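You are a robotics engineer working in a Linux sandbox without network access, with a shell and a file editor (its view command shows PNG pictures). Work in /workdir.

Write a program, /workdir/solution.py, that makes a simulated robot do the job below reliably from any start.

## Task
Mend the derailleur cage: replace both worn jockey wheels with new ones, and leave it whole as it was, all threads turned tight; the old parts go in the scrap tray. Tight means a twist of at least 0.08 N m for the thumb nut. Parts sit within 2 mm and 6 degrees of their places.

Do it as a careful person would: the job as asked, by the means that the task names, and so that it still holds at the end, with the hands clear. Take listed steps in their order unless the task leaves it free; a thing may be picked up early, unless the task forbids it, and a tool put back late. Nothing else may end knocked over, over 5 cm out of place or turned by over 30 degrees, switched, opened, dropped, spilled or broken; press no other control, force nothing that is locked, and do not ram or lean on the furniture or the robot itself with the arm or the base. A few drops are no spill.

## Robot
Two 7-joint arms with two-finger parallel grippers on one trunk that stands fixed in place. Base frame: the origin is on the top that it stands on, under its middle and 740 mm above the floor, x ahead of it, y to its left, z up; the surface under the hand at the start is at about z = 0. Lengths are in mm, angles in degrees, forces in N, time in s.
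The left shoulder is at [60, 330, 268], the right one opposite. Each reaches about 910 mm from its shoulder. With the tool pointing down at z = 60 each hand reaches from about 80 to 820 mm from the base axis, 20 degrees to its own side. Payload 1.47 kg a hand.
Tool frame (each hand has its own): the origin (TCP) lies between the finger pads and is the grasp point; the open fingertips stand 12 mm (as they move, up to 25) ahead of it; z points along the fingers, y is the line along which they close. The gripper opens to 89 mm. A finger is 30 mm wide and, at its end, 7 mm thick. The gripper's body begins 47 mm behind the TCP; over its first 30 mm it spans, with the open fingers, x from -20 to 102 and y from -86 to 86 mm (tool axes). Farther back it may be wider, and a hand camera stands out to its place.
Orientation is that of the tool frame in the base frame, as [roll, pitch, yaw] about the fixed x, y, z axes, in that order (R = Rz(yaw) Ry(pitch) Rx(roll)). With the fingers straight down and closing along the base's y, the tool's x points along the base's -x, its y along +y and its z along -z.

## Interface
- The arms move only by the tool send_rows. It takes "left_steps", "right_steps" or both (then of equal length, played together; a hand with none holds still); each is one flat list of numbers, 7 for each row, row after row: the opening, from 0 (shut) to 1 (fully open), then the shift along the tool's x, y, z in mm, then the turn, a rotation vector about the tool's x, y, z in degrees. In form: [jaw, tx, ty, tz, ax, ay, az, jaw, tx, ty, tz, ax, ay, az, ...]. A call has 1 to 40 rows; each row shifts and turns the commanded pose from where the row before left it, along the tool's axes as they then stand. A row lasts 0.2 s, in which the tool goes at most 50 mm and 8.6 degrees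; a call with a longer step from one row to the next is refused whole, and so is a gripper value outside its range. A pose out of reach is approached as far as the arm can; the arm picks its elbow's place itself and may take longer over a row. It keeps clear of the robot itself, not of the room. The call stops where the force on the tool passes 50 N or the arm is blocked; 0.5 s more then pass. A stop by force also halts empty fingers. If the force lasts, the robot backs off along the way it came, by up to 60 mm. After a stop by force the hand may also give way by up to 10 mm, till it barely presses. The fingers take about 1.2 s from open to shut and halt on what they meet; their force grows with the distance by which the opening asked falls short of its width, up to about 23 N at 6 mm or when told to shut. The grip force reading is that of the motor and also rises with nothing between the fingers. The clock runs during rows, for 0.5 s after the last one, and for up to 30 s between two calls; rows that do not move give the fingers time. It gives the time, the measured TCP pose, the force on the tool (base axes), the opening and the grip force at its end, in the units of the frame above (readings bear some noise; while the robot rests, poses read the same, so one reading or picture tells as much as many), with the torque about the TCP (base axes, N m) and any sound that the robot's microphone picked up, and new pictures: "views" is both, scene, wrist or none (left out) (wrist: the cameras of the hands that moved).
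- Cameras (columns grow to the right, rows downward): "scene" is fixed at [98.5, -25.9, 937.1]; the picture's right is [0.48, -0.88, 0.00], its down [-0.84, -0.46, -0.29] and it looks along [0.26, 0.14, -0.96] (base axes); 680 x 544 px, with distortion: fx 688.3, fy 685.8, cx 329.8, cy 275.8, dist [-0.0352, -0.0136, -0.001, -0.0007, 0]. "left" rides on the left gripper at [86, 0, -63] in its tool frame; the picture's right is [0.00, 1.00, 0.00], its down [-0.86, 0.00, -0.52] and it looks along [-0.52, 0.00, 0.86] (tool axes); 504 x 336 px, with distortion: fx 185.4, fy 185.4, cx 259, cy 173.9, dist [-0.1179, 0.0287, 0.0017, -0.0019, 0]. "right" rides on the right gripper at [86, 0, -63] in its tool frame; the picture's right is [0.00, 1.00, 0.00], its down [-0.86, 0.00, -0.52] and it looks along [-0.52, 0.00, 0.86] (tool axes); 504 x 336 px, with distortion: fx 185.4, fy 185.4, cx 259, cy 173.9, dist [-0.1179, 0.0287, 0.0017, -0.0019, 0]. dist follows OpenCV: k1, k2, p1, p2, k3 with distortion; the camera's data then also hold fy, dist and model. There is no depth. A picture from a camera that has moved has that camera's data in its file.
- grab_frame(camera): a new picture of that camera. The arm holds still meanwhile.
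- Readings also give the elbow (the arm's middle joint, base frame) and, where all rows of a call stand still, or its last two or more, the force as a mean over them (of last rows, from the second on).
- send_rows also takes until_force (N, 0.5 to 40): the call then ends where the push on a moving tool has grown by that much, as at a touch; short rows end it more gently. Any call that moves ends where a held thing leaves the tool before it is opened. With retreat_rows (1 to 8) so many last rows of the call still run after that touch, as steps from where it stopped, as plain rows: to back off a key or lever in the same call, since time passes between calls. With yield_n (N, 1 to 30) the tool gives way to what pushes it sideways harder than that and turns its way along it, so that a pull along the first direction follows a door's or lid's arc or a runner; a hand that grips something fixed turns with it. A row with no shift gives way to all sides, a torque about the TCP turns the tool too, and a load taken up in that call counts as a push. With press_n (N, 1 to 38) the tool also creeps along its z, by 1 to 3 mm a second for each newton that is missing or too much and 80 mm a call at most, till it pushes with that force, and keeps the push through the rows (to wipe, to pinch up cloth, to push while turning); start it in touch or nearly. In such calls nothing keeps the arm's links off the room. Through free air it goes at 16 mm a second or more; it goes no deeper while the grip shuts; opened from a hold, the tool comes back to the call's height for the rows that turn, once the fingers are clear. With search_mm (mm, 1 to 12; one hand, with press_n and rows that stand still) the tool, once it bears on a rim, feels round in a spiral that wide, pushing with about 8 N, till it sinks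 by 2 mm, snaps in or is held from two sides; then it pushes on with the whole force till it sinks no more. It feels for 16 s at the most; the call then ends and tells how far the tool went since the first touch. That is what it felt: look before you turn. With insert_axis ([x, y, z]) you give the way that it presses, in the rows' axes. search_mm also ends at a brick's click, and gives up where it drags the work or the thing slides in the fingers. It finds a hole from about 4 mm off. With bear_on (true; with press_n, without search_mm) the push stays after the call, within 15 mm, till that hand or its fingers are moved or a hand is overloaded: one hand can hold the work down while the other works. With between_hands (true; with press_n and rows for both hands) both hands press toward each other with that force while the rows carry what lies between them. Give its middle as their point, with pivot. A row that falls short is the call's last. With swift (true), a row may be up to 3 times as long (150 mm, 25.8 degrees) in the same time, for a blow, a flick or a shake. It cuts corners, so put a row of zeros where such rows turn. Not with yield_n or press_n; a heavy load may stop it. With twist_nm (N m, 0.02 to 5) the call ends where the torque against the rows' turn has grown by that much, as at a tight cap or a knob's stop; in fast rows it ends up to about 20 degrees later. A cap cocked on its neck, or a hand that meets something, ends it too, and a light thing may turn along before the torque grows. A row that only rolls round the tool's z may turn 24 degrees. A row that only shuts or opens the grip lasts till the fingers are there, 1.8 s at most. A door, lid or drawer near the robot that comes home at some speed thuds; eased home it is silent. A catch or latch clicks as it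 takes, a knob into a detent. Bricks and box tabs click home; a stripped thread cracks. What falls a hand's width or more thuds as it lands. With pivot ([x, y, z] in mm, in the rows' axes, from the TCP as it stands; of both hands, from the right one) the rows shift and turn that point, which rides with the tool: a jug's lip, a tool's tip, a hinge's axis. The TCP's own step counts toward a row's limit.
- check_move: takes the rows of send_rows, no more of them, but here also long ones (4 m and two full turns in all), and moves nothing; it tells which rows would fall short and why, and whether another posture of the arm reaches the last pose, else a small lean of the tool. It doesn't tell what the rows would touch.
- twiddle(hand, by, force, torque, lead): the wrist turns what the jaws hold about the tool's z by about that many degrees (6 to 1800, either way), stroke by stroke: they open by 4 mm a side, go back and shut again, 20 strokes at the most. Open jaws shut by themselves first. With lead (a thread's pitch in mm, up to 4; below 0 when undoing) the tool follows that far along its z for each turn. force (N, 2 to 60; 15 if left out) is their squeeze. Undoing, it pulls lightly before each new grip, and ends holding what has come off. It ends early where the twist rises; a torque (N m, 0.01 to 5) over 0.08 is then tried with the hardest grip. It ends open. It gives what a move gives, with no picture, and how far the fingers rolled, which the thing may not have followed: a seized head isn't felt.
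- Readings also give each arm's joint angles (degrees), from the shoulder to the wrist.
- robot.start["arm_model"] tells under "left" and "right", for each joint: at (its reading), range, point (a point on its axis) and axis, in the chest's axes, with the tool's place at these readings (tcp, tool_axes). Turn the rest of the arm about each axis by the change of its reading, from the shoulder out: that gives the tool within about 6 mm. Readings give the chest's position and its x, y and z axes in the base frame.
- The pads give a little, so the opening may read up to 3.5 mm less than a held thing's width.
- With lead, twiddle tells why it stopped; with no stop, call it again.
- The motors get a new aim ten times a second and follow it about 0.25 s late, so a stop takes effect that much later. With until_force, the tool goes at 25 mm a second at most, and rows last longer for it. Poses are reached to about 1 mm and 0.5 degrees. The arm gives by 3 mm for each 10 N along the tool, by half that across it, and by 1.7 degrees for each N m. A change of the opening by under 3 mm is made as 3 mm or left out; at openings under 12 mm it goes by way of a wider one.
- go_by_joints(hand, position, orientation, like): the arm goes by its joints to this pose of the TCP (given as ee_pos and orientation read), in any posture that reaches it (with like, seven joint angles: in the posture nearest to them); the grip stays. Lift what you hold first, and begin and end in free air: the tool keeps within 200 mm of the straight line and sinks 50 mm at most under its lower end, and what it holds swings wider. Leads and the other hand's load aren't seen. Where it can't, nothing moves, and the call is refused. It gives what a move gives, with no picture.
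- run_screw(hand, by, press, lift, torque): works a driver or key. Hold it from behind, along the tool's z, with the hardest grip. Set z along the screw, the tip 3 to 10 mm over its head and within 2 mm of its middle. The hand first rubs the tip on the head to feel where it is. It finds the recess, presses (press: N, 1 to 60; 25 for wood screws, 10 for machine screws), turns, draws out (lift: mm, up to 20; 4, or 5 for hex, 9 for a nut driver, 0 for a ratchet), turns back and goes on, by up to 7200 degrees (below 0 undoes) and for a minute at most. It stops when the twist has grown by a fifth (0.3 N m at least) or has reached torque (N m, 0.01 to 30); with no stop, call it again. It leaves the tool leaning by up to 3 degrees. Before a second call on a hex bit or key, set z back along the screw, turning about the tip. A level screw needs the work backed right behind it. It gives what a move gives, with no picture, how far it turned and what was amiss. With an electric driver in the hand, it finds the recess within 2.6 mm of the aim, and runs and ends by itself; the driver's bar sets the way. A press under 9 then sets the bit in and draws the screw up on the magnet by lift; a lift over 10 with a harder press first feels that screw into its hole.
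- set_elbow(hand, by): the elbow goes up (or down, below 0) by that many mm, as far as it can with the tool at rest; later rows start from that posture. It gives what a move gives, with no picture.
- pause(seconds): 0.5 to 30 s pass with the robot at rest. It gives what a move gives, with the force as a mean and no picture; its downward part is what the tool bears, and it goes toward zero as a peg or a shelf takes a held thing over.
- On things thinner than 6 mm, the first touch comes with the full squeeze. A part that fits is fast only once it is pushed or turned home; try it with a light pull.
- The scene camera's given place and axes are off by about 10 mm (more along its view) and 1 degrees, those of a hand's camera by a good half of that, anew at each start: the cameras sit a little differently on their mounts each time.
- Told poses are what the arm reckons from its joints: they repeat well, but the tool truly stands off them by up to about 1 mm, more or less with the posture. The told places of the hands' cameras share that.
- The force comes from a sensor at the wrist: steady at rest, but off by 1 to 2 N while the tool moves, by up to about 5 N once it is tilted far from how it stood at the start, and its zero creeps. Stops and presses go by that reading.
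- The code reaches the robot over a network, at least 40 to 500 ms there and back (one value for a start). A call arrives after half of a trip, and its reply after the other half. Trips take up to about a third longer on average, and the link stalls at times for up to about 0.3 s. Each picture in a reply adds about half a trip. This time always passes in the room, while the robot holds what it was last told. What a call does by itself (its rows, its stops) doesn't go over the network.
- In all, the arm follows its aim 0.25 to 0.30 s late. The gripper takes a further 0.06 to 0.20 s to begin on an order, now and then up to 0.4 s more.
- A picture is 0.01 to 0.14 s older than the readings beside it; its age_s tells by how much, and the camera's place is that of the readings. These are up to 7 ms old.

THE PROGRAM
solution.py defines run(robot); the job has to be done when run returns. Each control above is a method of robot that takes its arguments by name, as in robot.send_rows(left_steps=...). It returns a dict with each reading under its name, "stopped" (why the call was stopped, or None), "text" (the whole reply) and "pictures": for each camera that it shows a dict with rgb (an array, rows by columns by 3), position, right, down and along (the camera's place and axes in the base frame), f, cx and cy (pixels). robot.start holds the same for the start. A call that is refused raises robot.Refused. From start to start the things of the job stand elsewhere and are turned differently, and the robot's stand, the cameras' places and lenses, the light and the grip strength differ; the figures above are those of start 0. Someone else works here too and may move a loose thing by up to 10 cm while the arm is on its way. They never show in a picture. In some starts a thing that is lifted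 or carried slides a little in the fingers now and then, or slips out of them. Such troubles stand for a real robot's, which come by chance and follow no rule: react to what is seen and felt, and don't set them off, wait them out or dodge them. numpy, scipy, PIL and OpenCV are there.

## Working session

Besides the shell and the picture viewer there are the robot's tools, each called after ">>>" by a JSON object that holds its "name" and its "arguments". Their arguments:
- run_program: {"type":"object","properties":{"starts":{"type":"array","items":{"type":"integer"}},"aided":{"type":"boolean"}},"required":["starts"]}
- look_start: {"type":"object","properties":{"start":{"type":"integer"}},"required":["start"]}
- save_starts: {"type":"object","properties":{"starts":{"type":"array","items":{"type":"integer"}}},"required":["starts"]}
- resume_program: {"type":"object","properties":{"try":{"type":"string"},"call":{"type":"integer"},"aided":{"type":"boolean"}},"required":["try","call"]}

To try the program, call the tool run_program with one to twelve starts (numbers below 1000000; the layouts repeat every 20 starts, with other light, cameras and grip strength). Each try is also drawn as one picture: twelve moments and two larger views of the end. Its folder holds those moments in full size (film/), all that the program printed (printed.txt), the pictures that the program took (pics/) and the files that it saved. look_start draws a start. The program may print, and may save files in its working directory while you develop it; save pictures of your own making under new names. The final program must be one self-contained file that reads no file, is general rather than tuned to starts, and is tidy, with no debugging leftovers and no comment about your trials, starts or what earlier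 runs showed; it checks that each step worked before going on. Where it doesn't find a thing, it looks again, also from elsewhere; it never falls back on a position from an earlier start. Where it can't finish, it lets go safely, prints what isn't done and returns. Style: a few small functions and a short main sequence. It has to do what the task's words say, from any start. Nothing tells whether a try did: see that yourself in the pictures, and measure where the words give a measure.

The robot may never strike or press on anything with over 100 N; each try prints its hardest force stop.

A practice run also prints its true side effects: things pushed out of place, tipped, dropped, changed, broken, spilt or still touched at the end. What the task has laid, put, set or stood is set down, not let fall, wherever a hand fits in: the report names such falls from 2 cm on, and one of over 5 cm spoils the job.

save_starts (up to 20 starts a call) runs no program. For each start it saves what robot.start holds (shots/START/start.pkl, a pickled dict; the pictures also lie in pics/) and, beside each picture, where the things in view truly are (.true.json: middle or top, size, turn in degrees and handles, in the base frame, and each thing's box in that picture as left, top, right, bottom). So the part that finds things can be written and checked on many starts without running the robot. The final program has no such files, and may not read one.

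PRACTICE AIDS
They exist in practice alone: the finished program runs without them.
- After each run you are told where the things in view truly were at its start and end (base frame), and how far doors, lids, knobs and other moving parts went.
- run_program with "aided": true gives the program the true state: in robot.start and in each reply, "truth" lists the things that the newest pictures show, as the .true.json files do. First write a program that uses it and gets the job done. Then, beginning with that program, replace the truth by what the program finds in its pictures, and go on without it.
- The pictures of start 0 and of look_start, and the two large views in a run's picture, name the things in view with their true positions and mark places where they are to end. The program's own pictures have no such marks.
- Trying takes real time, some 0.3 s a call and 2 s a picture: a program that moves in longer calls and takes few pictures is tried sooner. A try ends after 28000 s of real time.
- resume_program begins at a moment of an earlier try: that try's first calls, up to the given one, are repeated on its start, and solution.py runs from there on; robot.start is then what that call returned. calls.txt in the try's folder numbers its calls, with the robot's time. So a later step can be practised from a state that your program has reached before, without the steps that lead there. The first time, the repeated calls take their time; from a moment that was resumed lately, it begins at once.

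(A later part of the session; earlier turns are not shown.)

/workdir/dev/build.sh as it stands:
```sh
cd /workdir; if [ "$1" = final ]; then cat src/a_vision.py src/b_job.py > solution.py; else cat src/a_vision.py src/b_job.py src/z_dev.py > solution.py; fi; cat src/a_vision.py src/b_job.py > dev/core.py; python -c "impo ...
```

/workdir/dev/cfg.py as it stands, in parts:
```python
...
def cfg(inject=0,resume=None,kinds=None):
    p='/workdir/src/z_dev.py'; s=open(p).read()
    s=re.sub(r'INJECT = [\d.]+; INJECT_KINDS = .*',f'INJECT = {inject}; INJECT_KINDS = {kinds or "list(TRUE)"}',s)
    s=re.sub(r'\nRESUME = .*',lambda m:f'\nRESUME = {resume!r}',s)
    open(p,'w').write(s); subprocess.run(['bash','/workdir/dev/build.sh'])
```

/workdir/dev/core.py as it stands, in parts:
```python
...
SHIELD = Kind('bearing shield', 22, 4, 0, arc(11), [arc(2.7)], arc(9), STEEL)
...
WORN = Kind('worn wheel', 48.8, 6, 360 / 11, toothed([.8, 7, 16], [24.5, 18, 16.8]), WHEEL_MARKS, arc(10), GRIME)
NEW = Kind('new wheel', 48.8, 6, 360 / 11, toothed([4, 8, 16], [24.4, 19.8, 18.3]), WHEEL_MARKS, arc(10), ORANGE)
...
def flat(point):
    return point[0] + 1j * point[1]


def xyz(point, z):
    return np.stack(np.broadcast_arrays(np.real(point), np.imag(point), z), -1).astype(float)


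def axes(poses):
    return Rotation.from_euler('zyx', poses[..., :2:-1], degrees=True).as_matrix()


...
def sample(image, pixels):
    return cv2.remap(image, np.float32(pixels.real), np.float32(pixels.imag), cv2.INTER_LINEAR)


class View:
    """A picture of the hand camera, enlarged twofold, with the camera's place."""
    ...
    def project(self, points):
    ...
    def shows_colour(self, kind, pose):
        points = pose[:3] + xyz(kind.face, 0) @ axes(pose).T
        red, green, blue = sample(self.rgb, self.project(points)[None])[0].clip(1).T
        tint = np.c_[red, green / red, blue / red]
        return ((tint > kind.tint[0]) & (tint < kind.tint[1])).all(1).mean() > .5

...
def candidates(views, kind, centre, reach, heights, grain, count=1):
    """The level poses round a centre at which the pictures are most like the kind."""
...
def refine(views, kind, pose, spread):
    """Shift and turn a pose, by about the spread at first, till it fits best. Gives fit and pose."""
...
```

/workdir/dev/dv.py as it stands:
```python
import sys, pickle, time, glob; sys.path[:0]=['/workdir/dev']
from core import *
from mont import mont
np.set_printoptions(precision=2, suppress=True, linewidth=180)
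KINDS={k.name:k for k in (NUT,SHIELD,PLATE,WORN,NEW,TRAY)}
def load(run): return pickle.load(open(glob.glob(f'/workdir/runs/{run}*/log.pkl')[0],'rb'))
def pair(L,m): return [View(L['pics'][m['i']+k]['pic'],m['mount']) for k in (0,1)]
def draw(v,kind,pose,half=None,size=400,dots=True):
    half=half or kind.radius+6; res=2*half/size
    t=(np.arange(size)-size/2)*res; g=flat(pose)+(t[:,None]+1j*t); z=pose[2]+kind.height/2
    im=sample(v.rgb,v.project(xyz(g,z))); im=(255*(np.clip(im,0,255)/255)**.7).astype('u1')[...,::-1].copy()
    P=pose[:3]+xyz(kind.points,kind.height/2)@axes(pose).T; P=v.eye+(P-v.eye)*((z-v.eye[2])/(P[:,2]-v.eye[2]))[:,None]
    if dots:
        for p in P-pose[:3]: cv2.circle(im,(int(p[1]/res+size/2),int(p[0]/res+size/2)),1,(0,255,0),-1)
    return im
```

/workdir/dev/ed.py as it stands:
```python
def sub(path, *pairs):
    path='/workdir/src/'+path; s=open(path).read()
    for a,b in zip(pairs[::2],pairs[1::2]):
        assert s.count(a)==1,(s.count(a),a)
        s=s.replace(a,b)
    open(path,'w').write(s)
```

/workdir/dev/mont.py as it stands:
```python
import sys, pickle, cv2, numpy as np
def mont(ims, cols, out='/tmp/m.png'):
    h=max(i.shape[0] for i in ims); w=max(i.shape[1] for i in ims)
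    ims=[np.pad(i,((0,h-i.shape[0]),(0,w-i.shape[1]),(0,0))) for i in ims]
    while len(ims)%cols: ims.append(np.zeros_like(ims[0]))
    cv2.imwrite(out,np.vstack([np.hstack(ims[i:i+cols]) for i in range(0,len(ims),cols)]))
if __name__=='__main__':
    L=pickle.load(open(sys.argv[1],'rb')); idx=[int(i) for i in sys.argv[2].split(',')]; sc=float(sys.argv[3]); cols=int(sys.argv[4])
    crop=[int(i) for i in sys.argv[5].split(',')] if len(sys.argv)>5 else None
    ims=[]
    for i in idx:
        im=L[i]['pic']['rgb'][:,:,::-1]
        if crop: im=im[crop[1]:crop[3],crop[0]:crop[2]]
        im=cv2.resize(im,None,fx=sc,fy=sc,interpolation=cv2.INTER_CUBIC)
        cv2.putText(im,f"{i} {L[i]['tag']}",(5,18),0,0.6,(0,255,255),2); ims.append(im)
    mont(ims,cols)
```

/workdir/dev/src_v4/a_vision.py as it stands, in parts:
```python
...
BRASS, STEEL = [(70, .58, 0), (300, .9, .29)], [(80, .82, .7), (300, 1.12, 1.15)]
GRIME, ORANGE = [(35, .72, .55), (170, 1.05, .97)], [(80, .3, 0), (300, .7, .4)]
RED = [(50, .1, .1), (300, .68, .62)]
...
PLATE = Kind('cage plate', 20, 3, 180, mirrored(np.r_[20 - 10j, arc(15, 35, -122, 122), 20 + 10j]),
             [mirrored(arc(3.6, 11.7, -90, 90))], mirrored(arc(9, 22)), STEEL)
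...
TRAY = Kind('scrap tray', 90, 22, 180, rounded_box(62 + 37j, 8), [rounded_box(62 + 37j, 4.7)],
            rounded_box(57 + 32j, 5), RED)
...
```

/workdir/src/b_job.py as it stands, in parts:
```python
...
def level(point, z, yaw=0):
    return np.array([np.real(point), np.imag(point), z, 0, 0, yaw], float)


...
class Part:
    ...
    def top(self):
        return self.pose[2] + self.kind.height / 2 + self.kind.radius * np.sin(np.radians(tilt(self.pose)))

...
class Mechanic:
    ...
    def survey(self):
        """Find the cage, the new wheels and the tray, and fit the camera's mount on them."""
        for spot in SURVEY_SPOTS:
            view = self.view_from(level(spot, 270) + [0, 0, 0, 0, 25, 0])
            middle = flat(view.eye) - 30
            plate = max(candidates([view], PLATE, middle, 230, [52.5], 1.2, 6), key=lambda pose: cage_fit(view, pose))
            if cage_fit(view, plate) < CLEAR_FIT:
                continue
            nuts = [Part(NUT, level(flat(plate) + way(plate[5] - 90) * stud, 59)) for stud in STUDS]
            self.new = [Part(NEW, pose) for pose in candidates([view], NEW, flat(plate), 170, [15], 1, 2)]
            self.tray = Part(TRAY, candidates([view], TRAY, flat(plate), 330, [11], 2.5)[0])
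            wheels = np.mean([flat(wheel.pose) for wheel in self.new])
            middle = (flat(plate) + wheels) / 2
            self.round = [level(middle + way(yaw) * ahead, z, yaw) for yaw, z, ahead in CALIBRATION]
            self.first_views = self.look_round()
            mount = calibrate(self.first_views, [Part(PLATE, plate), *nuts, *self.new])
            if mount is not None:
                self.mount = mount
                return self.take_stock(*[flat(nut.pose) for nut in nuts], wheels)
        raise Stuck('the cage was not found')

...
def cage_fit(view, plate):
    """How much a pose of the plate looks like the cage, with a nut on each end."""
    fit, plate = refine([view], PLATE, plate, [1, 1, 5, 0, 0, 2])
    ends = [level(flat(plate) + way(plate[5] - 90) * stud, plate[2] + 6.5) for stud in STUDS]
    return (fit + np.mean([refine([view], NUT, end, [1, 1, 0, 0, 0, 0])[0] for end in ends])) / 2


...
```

```bash
cd /workdir/dev; cat > rp.py <<'E'
from dv import *
import json
from PIL import Image
def pics(run):
    out={}
    for f in sorted(glob.glob(f'/workdir/runs/{run}/pics/*_right.json'))[1:]:
        j=json.load(open(f)); j['rgb']=np.array(Image.open(f[:-4]+'png').convert('RGB'))
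        for k in('position','right','down','along'): j[k]=np.array(j[k])
        out[int(f.split('/')[-1][:3])]=j
    return out
class Fake(Mechanic):
    def __init__(s,P): s.P=list(P.values()); s.i=0; s.mount=np.zeros(6); s.hand=s
    def take_posture(s,p): pass
    def view_from(s,pose): s.i+=1; return View(s.P[s.i-1],s.mount)
E
cat > t22.py <<'E'
from rp import *
P=pics('041_start222'); job=Fake(P); job.survey(); print(job.mount,job.bench.origin,[p.pose for p in job.new])
v=View(P[6],np.zeros(6))
for c in candidates([v],NEW,job.bench.origin,170,[15],1,6):
    f,p=refine([v],NEW,c,[1,1,0,0,0,2]); print(c,'%.2f'%f,v.shows_colour(NEW,p))
K=list(P)
def chk(n,kind,pose):
    vs=[View(P[k],job.mount) for k in K[K.index(n):K.index(n)+2]]
    rough=candidates(vs,kind,flat(pose),15,pose[2]+np.arange(-9,10,3),.5)[0]
    f,p=refine(vs,kind,rough,[1,1,2,0,0,2])
    cols=[]
    for view in vs:
        r,g,b=sample(view.rgb,view.project(p[:3]+xyz(kind.face,0)@axes(p).T)[None])[0].clip(1).T; cols.append(np.median(np.c_[r,g/r,b/r],0))
    print(n,kind.name,'%.2f'%f,p,[v.shows_colour(kind,p) for v in vs],cols)
for n,k,p in [(183,WORN,level(264-68j,7)),(212,WORN,level(325-68j,7)),(216,WORN,level(325-68j,7)),(244,NEW,level(238+120j,15)),(261,NEW,level(330+125j,44)),(265,NEW,level(330+125j,44)),(287,NEW,level(330+195j,44)),(292,NEW,level(330+195j,44)),(298,SHIELD,level(324+49j,6)),(306,SHIELD,level(324+49j,6)),(333,SHIELD,level(294+53j,6))]: chk(n,k,p)
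mont([P[k]['rgb'][...,::-1] for k in (6,212,261,298,306,101)],3)
E
python t22.py
```

```text
[-3.13  2.49  4.46 -0.55  0.52 -0.2 ] (329.57047291652293+161.08439484849922j) [array([329.2 , 132.6 ,  15.  ,   0.  ,   0.  ,  23.48]), array([237.44, 206.11,  15.  ,   0.  ,   0.  ,  23.48])]
[230.57 207.08  15.     0.     0.    23.48] 0.32 False
[329.57 132.08  15.     0.     0.    23.48] 0.16 False
[230.57 123.08  15.     0.     0.    23.48] 0.16 False
[329.57 212.08  15.     0.     0.    11.74] 0.13 False
[199.57 152.08  15.     0.     0.    17.61] 0.11 False
[403.57 184.08  15.     0.     0.     5.87] 0.12 False
183 worn wheel 0.66 [263.44 -66.52   7.12   0.     0.    16.71] [np.True_, np.True_] [array([162.02,   0.88,   0.75], dtype=float32), array([157.  ,   0.88,   0.74], dtype=float32)]
212 worn wheel 0.58 [324.6  -66.38   7.36  -0.    -0.    16.94] [np.False_, np.False_] [array([193.77,   0.89,   0.76], dtype=float32), array([198.8 ,   0.89,   0.76], dtype=float32)]
216 worn wheel 0.61 [324.74 -66.27   6.96  -0.    -0.    16.88] [np.True_, np.True_] [array([118.61,   0.88,   0.75], dtype=float32), array([146.69,   0.88,   0.75], dtype=float32)]
244 new wheel 0.68 [237.32 121.03  15.39   0.     0.    24.6 ] [np.True_, np.False_] [array([249.68,   0.67,   0.21], dtype=float32), array([250.13,   0.82,   0.33], dtype=float32)]
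261 new wheel 0.66 [329.18 125.84  43.49   0.     0.    24.57] [np.False_, np.False_] [array([253.21,   0.71,   0.21], dtype=float32), array([253.36,   0.74,   0.22], dtype=float32)]
265 new wheel 0.65 [329.76 125.5   44.38   0.     0.    24.61] [np.True_, np.False_] [array([183.65,   0.46,   0.13], dtype=float32), array([252.5 ,   0.85,   0.27], dtype=float32)]
287 new wheel 0.65 [329.05 196.5   43.8    0.    -0.    24.64] [np.False_, np.False_] [array([253.  ,   0.75,   0.23], dtype=float32), array([251.52,   0.75,   0.23], dtype=float32)]
292 new wheel 0.65 [329.42 196.18  44.24   0.    -0.    24.75] [np.True_, np.False_] [array([196.9 ,   0.47,   0.14], dtype=float32), array([253.56,   0.88,   0.3 ], dtype=float32)]
298 bearing shield 0.83 [324.03  49.37   6.57   0.     0.    -3.31] [np.True_, np.True_] [array([254.05,   1.  ,   1.  ], dtype=float32), array([254.6,   1. ,   1. ], dtype=float32)]
306 bearing shield 0.16 [312.89  64.9    4.2    0.     0.     0.43] [np.False_, np.False_] [array([129.63,   1.21,   1.44], dtype=float32), array([135.18,   1.19,   1.41], dtype=float32)]
333 bearing shield 0.82 [293.57  53.72   7.42   0.     0.    -0.63] [np.True_, np.True_] [array([253.79,   1.  ,   1.  ], dtype=float32), array([254.38,   1.  ,   1.  ], dtype=float32)]
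```

View /tmp/m.png

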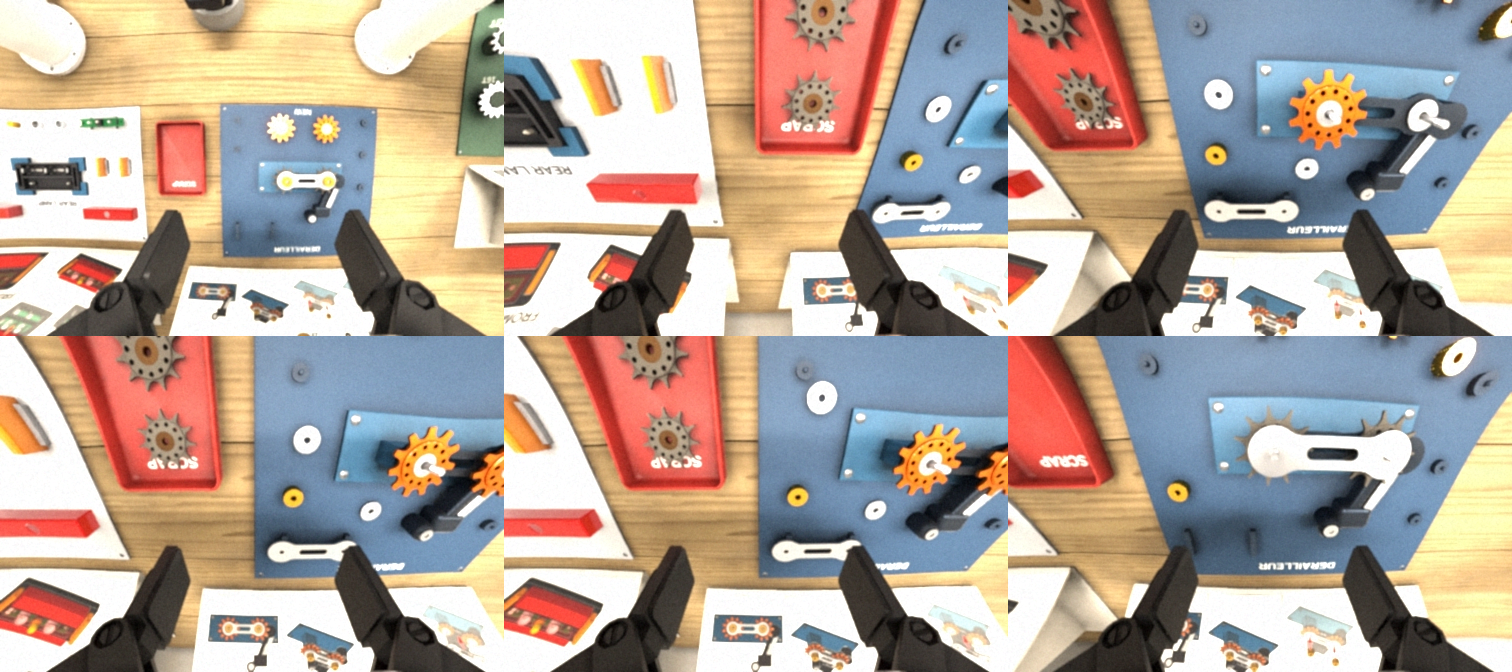

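>>> {"name": "save_starts", "arguments": {"starts": [1000,1001,1002,1003,1004,1005,1006,1007,1008,1009,1010,1011,1012,1013,1014,1015,1016,1017,1018,1019]}}

```text
shots/1000: start.pkl, pics/000_scene.true.json, pics/000_right.true.json, pics/000_left.true.json
shots/1001: start.pkl, pics/000_scene.true.json, pics/000_right.true.json, pics/000_left.true.json
shots/1002: start.pkl, pics/000_scene.true.json, pics/000_right.true.json, pics/000_left.true.json
shots/1003: start.pkl, pics/000_scene.true.json, pics/000_right.true.json, pics/000_left.true.json
shots/1004: start.pkl, pics/000_scene.true.json, pics/000_right.true.json, pics/000_left.true.json
shots/1005: start.pkl, pics/000_scene.true.json, pics/000_right.true.json, pics/000_left.true.json
shots/1006: start.pkl, pics/000_scene.true.json, pics/000_right.true.json, pics/000_left.true.json
shots/1007: start.pkl, pics/000_scene.true.json, pics/000_right.true.json, pics/000_left.true.json
shots/1008: start.pkl, pics/000_scene.true.json, pics/000_right.true.json, pics/000_left.true.json
shots/1009: start.pkl, pics/000_scene.true.json, pics/000_right.true.json, pics/000_left.true.json
shots/1010: start.pkl, pics/000_scene.true.json, pics/000_right.true.json, pics/000_left.true.json
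shots/1011: start.pkl, pics/000_scene.true.json, pics/000_right.true.json, pics/000_left.true.json
shots/1012: start.pkl, pics/000_scene.true.json, pics/000_right.true.json, pics/000_left.true.json
shots/1013: start.pkl, pics/000_scene.true.json, pics/000_right.true.json, pics/000_left.true.json
shots/1014: start.pkl, pics/000_scene.true.json, pics/000_right.true.json, pics/000_left.true.json
shots/1015: start.pkl, pics/000_scene.true.json, pics/000_right.true.json, pics/000_left.true.json
shots/1016: start.pkl, pics/000_scene.true.json, pics/000_right.true.json, pics/000_left.true.json
shots/1017: start.pkl, pics/000_scene.true.json, pics/000_right.true.json, pics/000_left.true.json
shots/1018: start.pkl, pics/000_scene.true.json, pics/000_right.true.json, pics/000_left.true.json
shots/1019: start.pkl, pics/000_scene.true.json, pics/000_right.true.json, pics/000_left.true.json
```

>>> {"name": "save_starts", "arguments": {"starts": [1020,1021,1022,1023,1024,1025,1026,1027,1028,1029,1030,1031,1032,1033,1034,1035,1036,1037,1038,1039]}}

```text
shots/1020: start.pkl, pics/000_scene.true.json, pics/000_right.true.json, pics/000_left.true.json
shots/1021: start.pkl, pics/000_scene.true.json, pics/000_right.true.json, pics/000_left.true.json
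shots/1022: start.pkl, pics/000_scene.true.json, pics/000_right.true.json, pics/000_left.true.json
shots/1023: start.pkl, pics/000_scene.true.json, pics/000_right.true.json, pics/000_left.true.json
shots/1024: start.pkl, pics/000_scene.true.json, pics/000_right.true.json, pics/000_left.true.json
shots/1025: start.pkl, pics/000_scene.true.json, pics/000_right.true.json, pics/000_left.true.json
shots/1026: start.pkl, pics/000_scene.true.json, pics/000_right.true.json, pics/000_left.true.json
shots/1027: start.pkl, pics/000_scene.true.json, pics/000_right.true.json, pics/000_left.true.json
shots/1028: start.pkl, pics/000_scene.true.json, pics/000_right.true.json, pics/000_left.true.json
shots/1029: start.pkl, pics/000_scene.true.json, pics/000_right.true.json, pics/000_left.true.json
shots/1030: start.pkl, pics/000_scene.true.json, pics/000_right.true.json, pics/000_left.true.json
shots/1031: start.pkl, pics/000_scene.true.json, pics/000_right.true.json, pics/000_left.true.json
shots/1032: start.pkl, pics/000_scene.true.json, pics/000_right.true.json, pics/000_left.true.json
shots/1033: start.pkl, pics/000_scene.true.json, pics/000_right.true.json, pics/000_left.true.json
shots/1034: start.pkl, pics/000_scene.true.json, pics/000_right.true.json, pics/000_left.true.json
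shots/1035: start.pkl, pics/000_scene.true.json, pics/000_right.true.json, pics/000_left.true.json
shots/1036: start.pkl, pics/000_scene.true.json, pics/000_right.true.json, pics/000_left.true.json
shots/1037: start.pkl, pics/000_scene.true.json, pics/000_right.true.json, pics/000_left.true.json
shots/1038: start.pkl, pics/000_scene.true.json, pics/000_right.true.json, pics/000_left.true.json
shots/1039: start.pkl, pics/000_scene.true.json, pics/000_right.true.json, pics/000_left.true.json
```

>>> {"name": "save_starts", "arguments": {"starts": [1040,1041,1042,1043,1044,1045,1046,1047,1048,1049,1050,1051,1052,1053,1054,1055,1056,1057,1058,1059]}}

```text
shots/1040: start.pkl, pics/000_scene.true.json, pics/000_right.true.json, pics/000_left.true.json
shots/1041: start.pkl, pics/000_scene.true.json, pics/000_right.true.json, pics/000_left.true.json
shots/1042: start.pkl, pics/000_scene.true.json, pics/000_right.true.json, pics/000_left.true.json
shots/1043: start.pkl, pics/000_scene.true.json, pics/000_right.true.json, pics/000_left.true.json
shots/1044: start.pkl, pics/000_scene.true.json, pics/000_right.true.json, pics/000_left.true.json
shots/1045: start.pkl, pics/000_scene.true.json, pics/000_right.true.json, pics/000_left.true.json
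shots/1046: start.pkl, pics/000_scene.true.json, pics/000_right.true.json, pics/000_left.true.json
shots/1047: start.pkl, pics/000_scene.true.json, pics/000_right.true.json, pics/000_left.true.json
shots/1048: start.pkl, pics/000_scene.true.json, pics/000_right.true.json, pics/000_left.true.json
shots/1049: start.pkl, pics/000_scene.true.json, pics/000_right.true.json, pics/000_left.true.json
shots/1050: start.pkl, pics/000_scene.true.json, pics/000_right.true.json, pics/000_left.true.json
shots/1051: start.pkl, pics/000_scene.true.json, pics/000_right.true.json, pics/000_left.true.json
shots/1052: start.pkl, pics/000_scene.true.json, pics/000_right.true.json, pics/000_left.true.json
shots/1053: start.pkl, pics/000_scene.true.json, pics/000_right.true.json, pics/000_left.true.json
shots/1054: start.pkl, pics/000_scene.true.json, pics/000_right.true.json, pics/000_left.true.json
shots/1055: start.pkl, pics/000_scene.true.json, pics/000_right.true.json, pics/000_left.true.json
shots/1056: start.pkl, pics/000_scene.true.json, pics/000_right.true.json, pics/000_left.true.json
shots/1057: start.pkl, pics/000_scene.true.json, pics/000_right.true.json, pics/000_left.true.json
shots/1058: start.pkl, pics/000_scene.true.json, pics/000_right.true.json, pics/000_left.true.json
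shots/1059: start.pkl, pics/000_scene.true.json, pics/000_right.true.json, pics/000_left.true.json
```

>>> {"name": "save_starts", "arguments": {"starts": [1060,1061,1062,1063,1064,1065,1066,1067,1068,1069,1070,1071,1072,1073,1074,1075,1076,1077,1078,1079]}}

```text
shots/1060: start.pkl, pics/000_scene.true.json, pics/000_right.true.json, pics/000_left.true.json
shots/1061: start.pkl, pics/000_scene.true.json, pics/000_right.true.json, pics/000_left.true.json
shots/1062: start.pkl, pics/000_scene.true.json, pics/000_right.true.json, pics/000_left.true.json
shots/1063: start.pkl, pics/000_scene.true.json, pics/000_right.true.json, pics/000_left.true.json
shots/1064: start.pkl, pics/000_scene.true.json, pics/000_right.true.json, pics/000_left.true.json
shots/1065: start.pkl, pics/000_scene.true.json, pics/000_right.true.json, pics/000_left.true.json
shots/1066: start.pkl, pics/000_scene.true.json, pics/000_right.true.json, pics/000_left.true.json
shots/1067: start.pkl, pics/000_scene.true.json, pics/000_right.true.json, pics/000_left.true.json
shots/1068: start.pkl, pics/000_scene.true.json, pics/000_right.true.json, pics/000_left.true.json
shots/1069: start.pkl, pics/000_scene.true.json, pics/000_right.true.json, pics/000_left.true.json
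shots/1070: start.pkl, pics/000_scene.true.json, pics/000_right.true.json, pics/000_left.true.json
shots/1071: start.pkl, pics/000_scene.true.json, pics/000_right.true.json, pics/000_left.true.json
shots/1072: start.pkl, pics/000_scene.true.json, pics/000_right.true.json, pics/000_left.true.json
shots/1073: start.pkl, pics/000_scene.true.json, pics/000_right.true.json, pics/000_left.true.json
shots/1074: start.pkl, pics/000_scene.true.json, pics/000_right.true.json, pics/000_left.true.json
shots/1075: start.pkl, pics/000_scene.true.json, pics/000_right.true.json, pics/000_left.true.json
shots/1076: start.pkl, pics/000_scene.true.json, pics/000_right.true.json, pics/000_left.true.json
shots/1077: start.pkl, pics/000_scene.true.json, pics/000_right.true.json, pics/000_left.true.json
shots/1078: start.pkl, pics/000_scene.true.json, pics/000_right.true.json, pics/000_left.true.json
shots/1079: start.pkl, pics/000_scene.true.json, pics/000_right.true.json, pics/000_left.true.json
```

>>> {"name": "save_starts", "arguments": {"starts": [1080,1081,1082,1083,1084,1085,1086,1087,1088,1089,1090,1091,1092,1093,1094,1095,1096,1097,1098,1099]}}

```text
shots/1080: start.pkl, pics/000_scene.true.json, pics/000_right.true.json, pics/000_left.true.json
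shots/1081: start.pkl, pics/000_scene.true.json, pics/000_right.true.json, pics/000_left.true.json
shots/1082: start.pkl, pics/000_scene.true.json, pics/000_right.true.json, pics/000_left.true.json
shots/1083: start.pkl, pics/000_scene.true.json, pics/000_right.true.json, pics/000_left.true.json
shots/1084: start.pkl, pics/000_scene.true.json, pics/000_right.true.json, pics/000_left.true.json
shots/1085: start.pkl, pics/000_scene.true.json, pics/000_right.true.json, pics/000_left.true.json
shots/1086: start.pkl, pics/000_scene.true.json, pics/000_right.true.json, pics/000_left.true.json
shots/1087: start.pkl, pics/000_scene.true.json, pics/000_right.true.json, pics/000_left.true.json
shots/1088: start.pkl, pics/000_scene.true.json, pics/000_right.true.json, pics/000_left.true.json
shots/1089: start.pkl, pics/000_scene.true.json, pics/000_right.true.json, pics/000_left.true.json
shots/1090: start.pkl, pics/000_scene.true.json, pics/000_right.true.json, pics/000_left.true.json
shots/1091: start.pkl, pics/000_scene.true.json, pics/000_right.true.json, pics/000_left.true.json
shots/1092: start.pkl, pics/000_scene.true.json, pics/000_right.true.json, pics/000_left.true.json
shots/1093: start.pkl, pics/000_scene.true.json, pics/000_right.true.json, pics/000_left.true.json
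shots/1094: start.pkl, pics/000_scene.true.json, pics/000_right.true.json, pics/000_left.true.json
shots/1095: start.pkl, pics/000_scene.true.json, pics/000_right.true.json, pics/000_left.true.json
shots/1096: start.pkl, pics/000_scene.true.json, pics/000_right.true.json, pics/000_left.true.json
shots/1097: start.pkl, pics/000_scene.true.json, pics/000_right.true.json, pics/000_left.true.json
shots/1098: start.pkl, pics/000_scene.true.json, pics/000_right.true.json, pics/000_left.true.json
shots/1099: start.pkl, pics/000_scene.true.json, pics/000_right.true.json, pics/000_left.true.json
```

```bash
cd /workdir/dev; cat > t23.py <<'E'
import cv2,glob,numpy as np
from mont import mont
np.set_printoptions(precision=2,suppress=True,linewidth=180)
def stat(f):
    im=cv2.imread(f)[...,::-1].astype('f4'); top=im[:200]
    g=im.mean(-1); hp=g-cv2.medianBlur(g,5); noise=np.median(abs(hp))*1.48
    fing=im[300:335,200:300].reshape(-1,3).mean(0)
    b=cv2.GaussianBlur(g,(0,0),.7); gx=abs(np.diff(b,axis=1)); b2=cv2.GaussianBlur(g,(0,0),2.); gx2=abs(np.diff(b2,axis=1))
    sharp=np.percentile(gx,99.5)/np.percentile(gx2,99.5)
    m=np.percentile(top.reshape(-1,3),60,axis=0)
    return [np.percentile(top.mean(-1),60),(top.max(-1)>250).mean(),noise,sharp,m[1]/m[0],m[2]/m[0]]
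F={int(f.split('/')[3]):f for f in glob.glob('/workdir/shots/10??/pics/000_right.png')}
R={int(f.split('/')[3].split('start')[1]):f for f in glob.glob('/workdir/runs/04[1]*/pics/000_right.png')+glob.glob('/workdir/runs/025*/pics/000_right.png')}
F.update(R); ids=np.array(sorted(F)); S=np.array([stat(F[i]) for i in ids])
for k,n in enumerate('bright clip noise sharp g/r b/r'.split()):
    o=np.argsort(S[:,k]); print(n,np.percentile(S[:,k],[0,10,50,90,100]),'low',ids[o[:5]],'high',ids[o[-6:]])
print(S[ids==222])
o=np.argsort(S[:,0]); pick=[*ids[o[:3]],*ids[np.argsort(S[:,1])[-3:]],*ids[np.argsort(S[:,2]/S[:,0])[-2:]],*ids[np.argsort(S[:,3])[:2]],ids[S[:,5].argmin()],ids[S[:,5].argmax()]]
ims=[]
for i in pick:
    im=cv2.resize(cv2.imread(F[i]),None,fx=.7,fy=.7); cv2.putText(im,str(i),(5,18),0,.6,(0,0,255),2); ims.append(im)
mont(ims,4)
E
python t23.py
```

```text
bright [ 90.33  98.77 111.83 127.13 189.  ] low [1034 1035 1086  221 1066] high [1073 1011 1017 1013 1052  222]
clip [0.   0.   0.   0.01 0.34] low [202 203 209 224 221] high [1011 1065 1052 1096 1073  222]
noise [0.99 0.99 1.48 2.47 2.96] low [ 231 1032 1078 1043  224] high [ 221 1046 1071 1062 1088 1097]
sharp [1.67 1.82 2.18 2.53 2.8 ] low [1019  217 1013 1002 1004] high [ 228 1083 1087 1065  225 1064]
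g/r [0.73 0.76 0.8  0.84 0.9 ] low [1004 1096 1082  221 1066] high [1052 1087  227 1097 1036 1017]
b/r [0.52 0.6  0.64 0.71 0.86] low [1004 1079 1045  224 1064] high [1097 1040  227 1014 1017 1036]
[[189.     0.34   1.97   1.92   0.81   0.72]]
```

View /tmp/m.png

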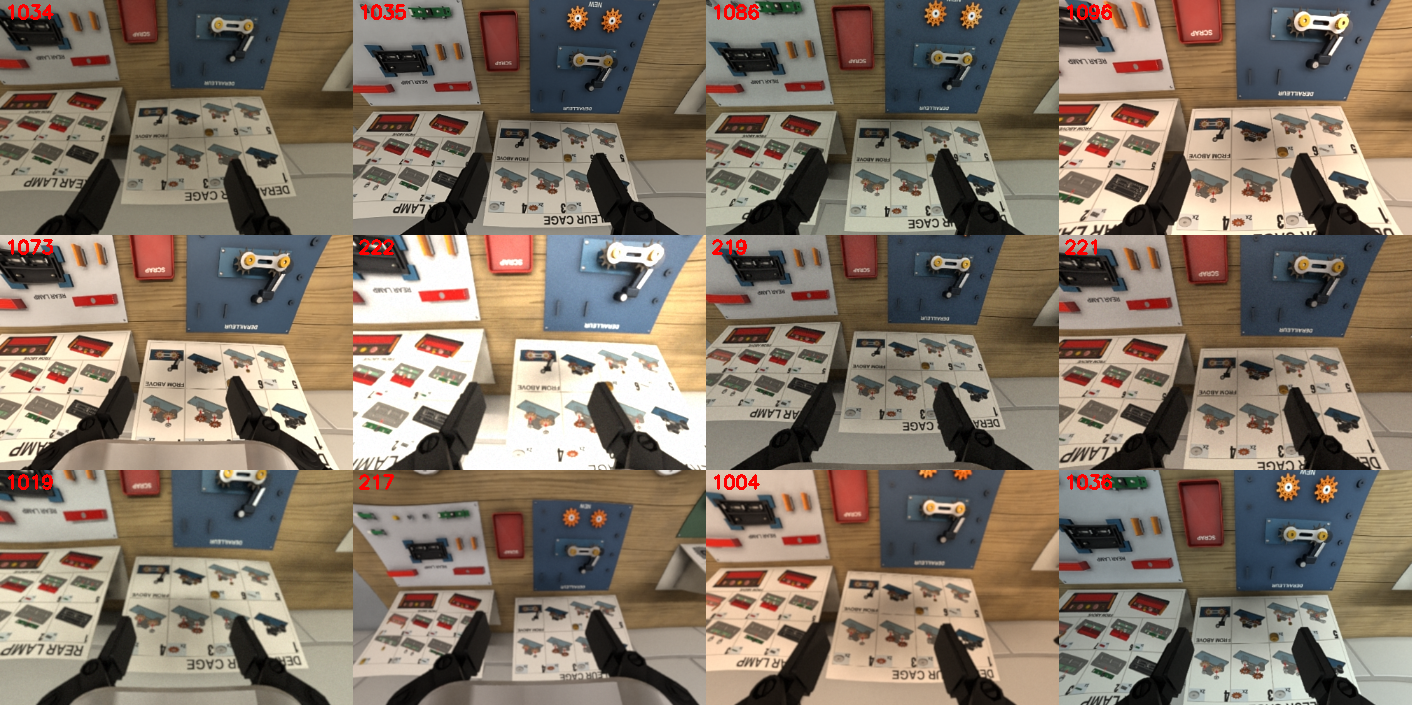

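```bash
cd /workdir/dev; python - <<'E'
import ed
ed.sub('a_vision.py',"GRIME, ORANGE = [(35, .72, .55), (170, 1.05, .97)], [(80, .3, 0), (300, .7, .4)]",
"GRIME, ORANGE = [(35, .72, .55), (245, 1.05, .97)], [(80, .3, 0), (300, .95, .45)]")
ed.sub('b_job.py',"""            self.new = [Part(NEW, pose) for pose in candidates([view], NEW, flat(plate), 170, [15], 1, 2)]
""","""            self.new = [Part(NEW, pose) for pose in candidates([view], NEW, flat(plate), 170, [15], 1, 8)
                        if abs(flat(pose - plate)) > 65][:2]
""")
from cfg import cfg
cfg(0,None)
E
cat > t24.py <<'E'
from rp import *
for run in sorted(glob.glob('/workdir/runs/041_*')+glob.glob('/workdir/runs/025_*')):
    P=pics(run.split('/')[-1]); v=View(list(P.values())[0],np.zeros(6)); middle=flat(v.eye)-30
    plates=candidates([v],PLATE,middle,230,[52.5],1.2,6); fits=[cage_fit(v,p) for p in plates]; plate=plates[np.argmax(fits)]
    C=[c for c in candidates([v],NEW,flat(plate),170,[15],1,8) if abs(flat(c-plate))>65]
    T=candidates([v],TRAY,flat(plate),330,[11],2.5,2)
    print(run[-8:],np.sort(fits)[::-1][:2],[(np.round(flat(c-plate)),round(float(refine([v],NEW,c,[1,1,3,0,0,2])[0]),2)) for c in C[:3]].__repr__().replace('np.complex128',''),[(np.round(flat(c-plate)),round(float(refine([v],TRAY,c,[2,2,3,0,0,2])[0]),2)) for c in T].__repr__().replace('np.complex128',''))
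E
python t24.py
```

```text
start201 [0.81 0.34] [((-90+43j), 0.65), ((-90-40j), 0.63), ((79+19j), 0.13)] [((-32-222j), 0.59), ((-92+255j), 0.44)]
start202 [0.77 0.26] [((-91+45j), 0.63), ((-92-40j), 0.63), ((83+22j), 0.15)] [((-38-228j), 0.64), ((308-198j), 0.18)]
start203 [0.82 0.29] [((-94-41j), 0.62), ((-94+45j), 0.65), ((80+20j), 0.12)] [((-35-228j), 0.63), ((82-218j), 0.47)]
start204 [0.8  0.36] [((-91+44j), 0.58), ((-91-39j), 0.57), ((76+20j), 0.16)] [((-35-220j), 0.63), ((-88-72j), 0.39)]
start207 [0.77 0.3 ] [((-91+45j), 0.58), ((-91-40j), 0.6), ((81+24j), 0.14)] [((-35-225j), 0.64), ((305-180j), 0.31)]
start209 [0.75 0.33] [((-89+43j), 0.56), ((-89-39j), 0.55), ((80+22j), 0.15)] [((-32-222j), 0.62), ((112-75j), 0.38)]
start210 [0.82 0.26] [((-96+46j), 0.71), ((-95-41j), 0.67), ((75+124j), 0.11)] [((-32-232j), 0.62), ((120-82j), 0.35)]
start211 [0.78 0.29] [((-92+44j), 0.71), ((-91-40j), 0.67), ((16+120j), 0.12)] [((-32-225j), 0.61), ((-95+255j), 0.46)]
start213 [0.79 0.32] [((-92+46j), 0.63), ((-93-39j), 0.62), ((80+20j), 0.14)] [((-38-225j), 0.62), ((112-80j), 0.37)]
start216 [0.8  0.34] [((-89+45j), 0.69), ((-90-38j), 0.64), ((78+20j), 0.14)] [((-38-220j), 0.61), ((108-75j), 0.33)]
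start217 [0.77 0.34] [((-91+43j), 0.56), ((-90-41j), 0.53), ((78+23j), 0.14)] [((-32-225j), 0.66), ((328+172j), 0.14)]
start219 [0.81 0.32] [((-92+44j), 0.69), ((-92-40j), 0.66), ((79+19j), 0.13)] [((-35-225j), 0.59), ((-70+188j), 0.32)]
start221 [0.81 0.25] [((-91+46j), 0.65), ((-91-39j), 0.61), ((80+20j), 0.16)] [((-35-222j), 0.58), ((-70+192j), 0.3)]
start222 [0.61 0.32] [((-92+45j), 0.46), ((-93-39j), 0.33), ((80+24j), 0.14)] [((-35-230j), 0.66), ((115-82j), 0.35)]
start223 [0.81 0.26] [((-94+47j), 0.65), ((-95-39j), 0.63), ((-105+126j), 0.11)] [((-40-230j), 0.61), ((80-220j), 0.42)]
start224 [0.79 0.31] [((-93+44j), 0.51), ((-92-41j), 0.49), ((79+22j), 0.16)] [((-32-230j), 0.63), ((85-218j), 0.46)]
start225 [0.82 0.3 ] [((-91+46j), 0.64), ((-91-39j), 0.61), ((79+20j), 0.11)] [((-32-222j), 0.57), ((85+295j), 0.41)]
start226 [0.81 0.27] [((-92+46j), 0.7), ((-93-40j), 0.68), ((81+23j), 0.12)] [((-35-220j), 0.5), ((-95-82j), 0.36)]
start227 [0.77 0.28] [((-93+44j), 0.64), ((-92-42j), 0.64), ((-46+119j), 0.1)] [((-32-232j), 0.63), ((-202+280j), 0.35)]
start228 [0.79 0.25] [((-90+44j), 0.7), ((-90-40j), 0.67), ((-102+25j), 0.13)] [((-35-220j), 0.52), ((110-75j), 0.32)]
start229 [0.77 0.44] [((-93+45j), 0.6), ((-93-41j), 0.6), ((79+21j), 0.13)] [((-35-230j), 0.6), ((-95-82j), 0.36)]
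start230 [0.78 0.32] [((-89-39j), 0.61), ((-90+43j), 0.6), ((78+22j), 0.13)] [((-32-218j), 0.58), ((-298-128j), 0.15)]
start231 [0.77 0.36] [((-91+45j), 0.55), ((-92-40j), 0.53), ((81+20j), 0.16)] [((-35-228j), 0.64), ((118-82j), 0.38)]
start232 [0.8  0.27] [((-89+45j), 0.7), ((-90-38j), 0.67), ((79+21j), 0.14)] [((-35-222j), 0.61), ((115-80j), 0.31)]
```

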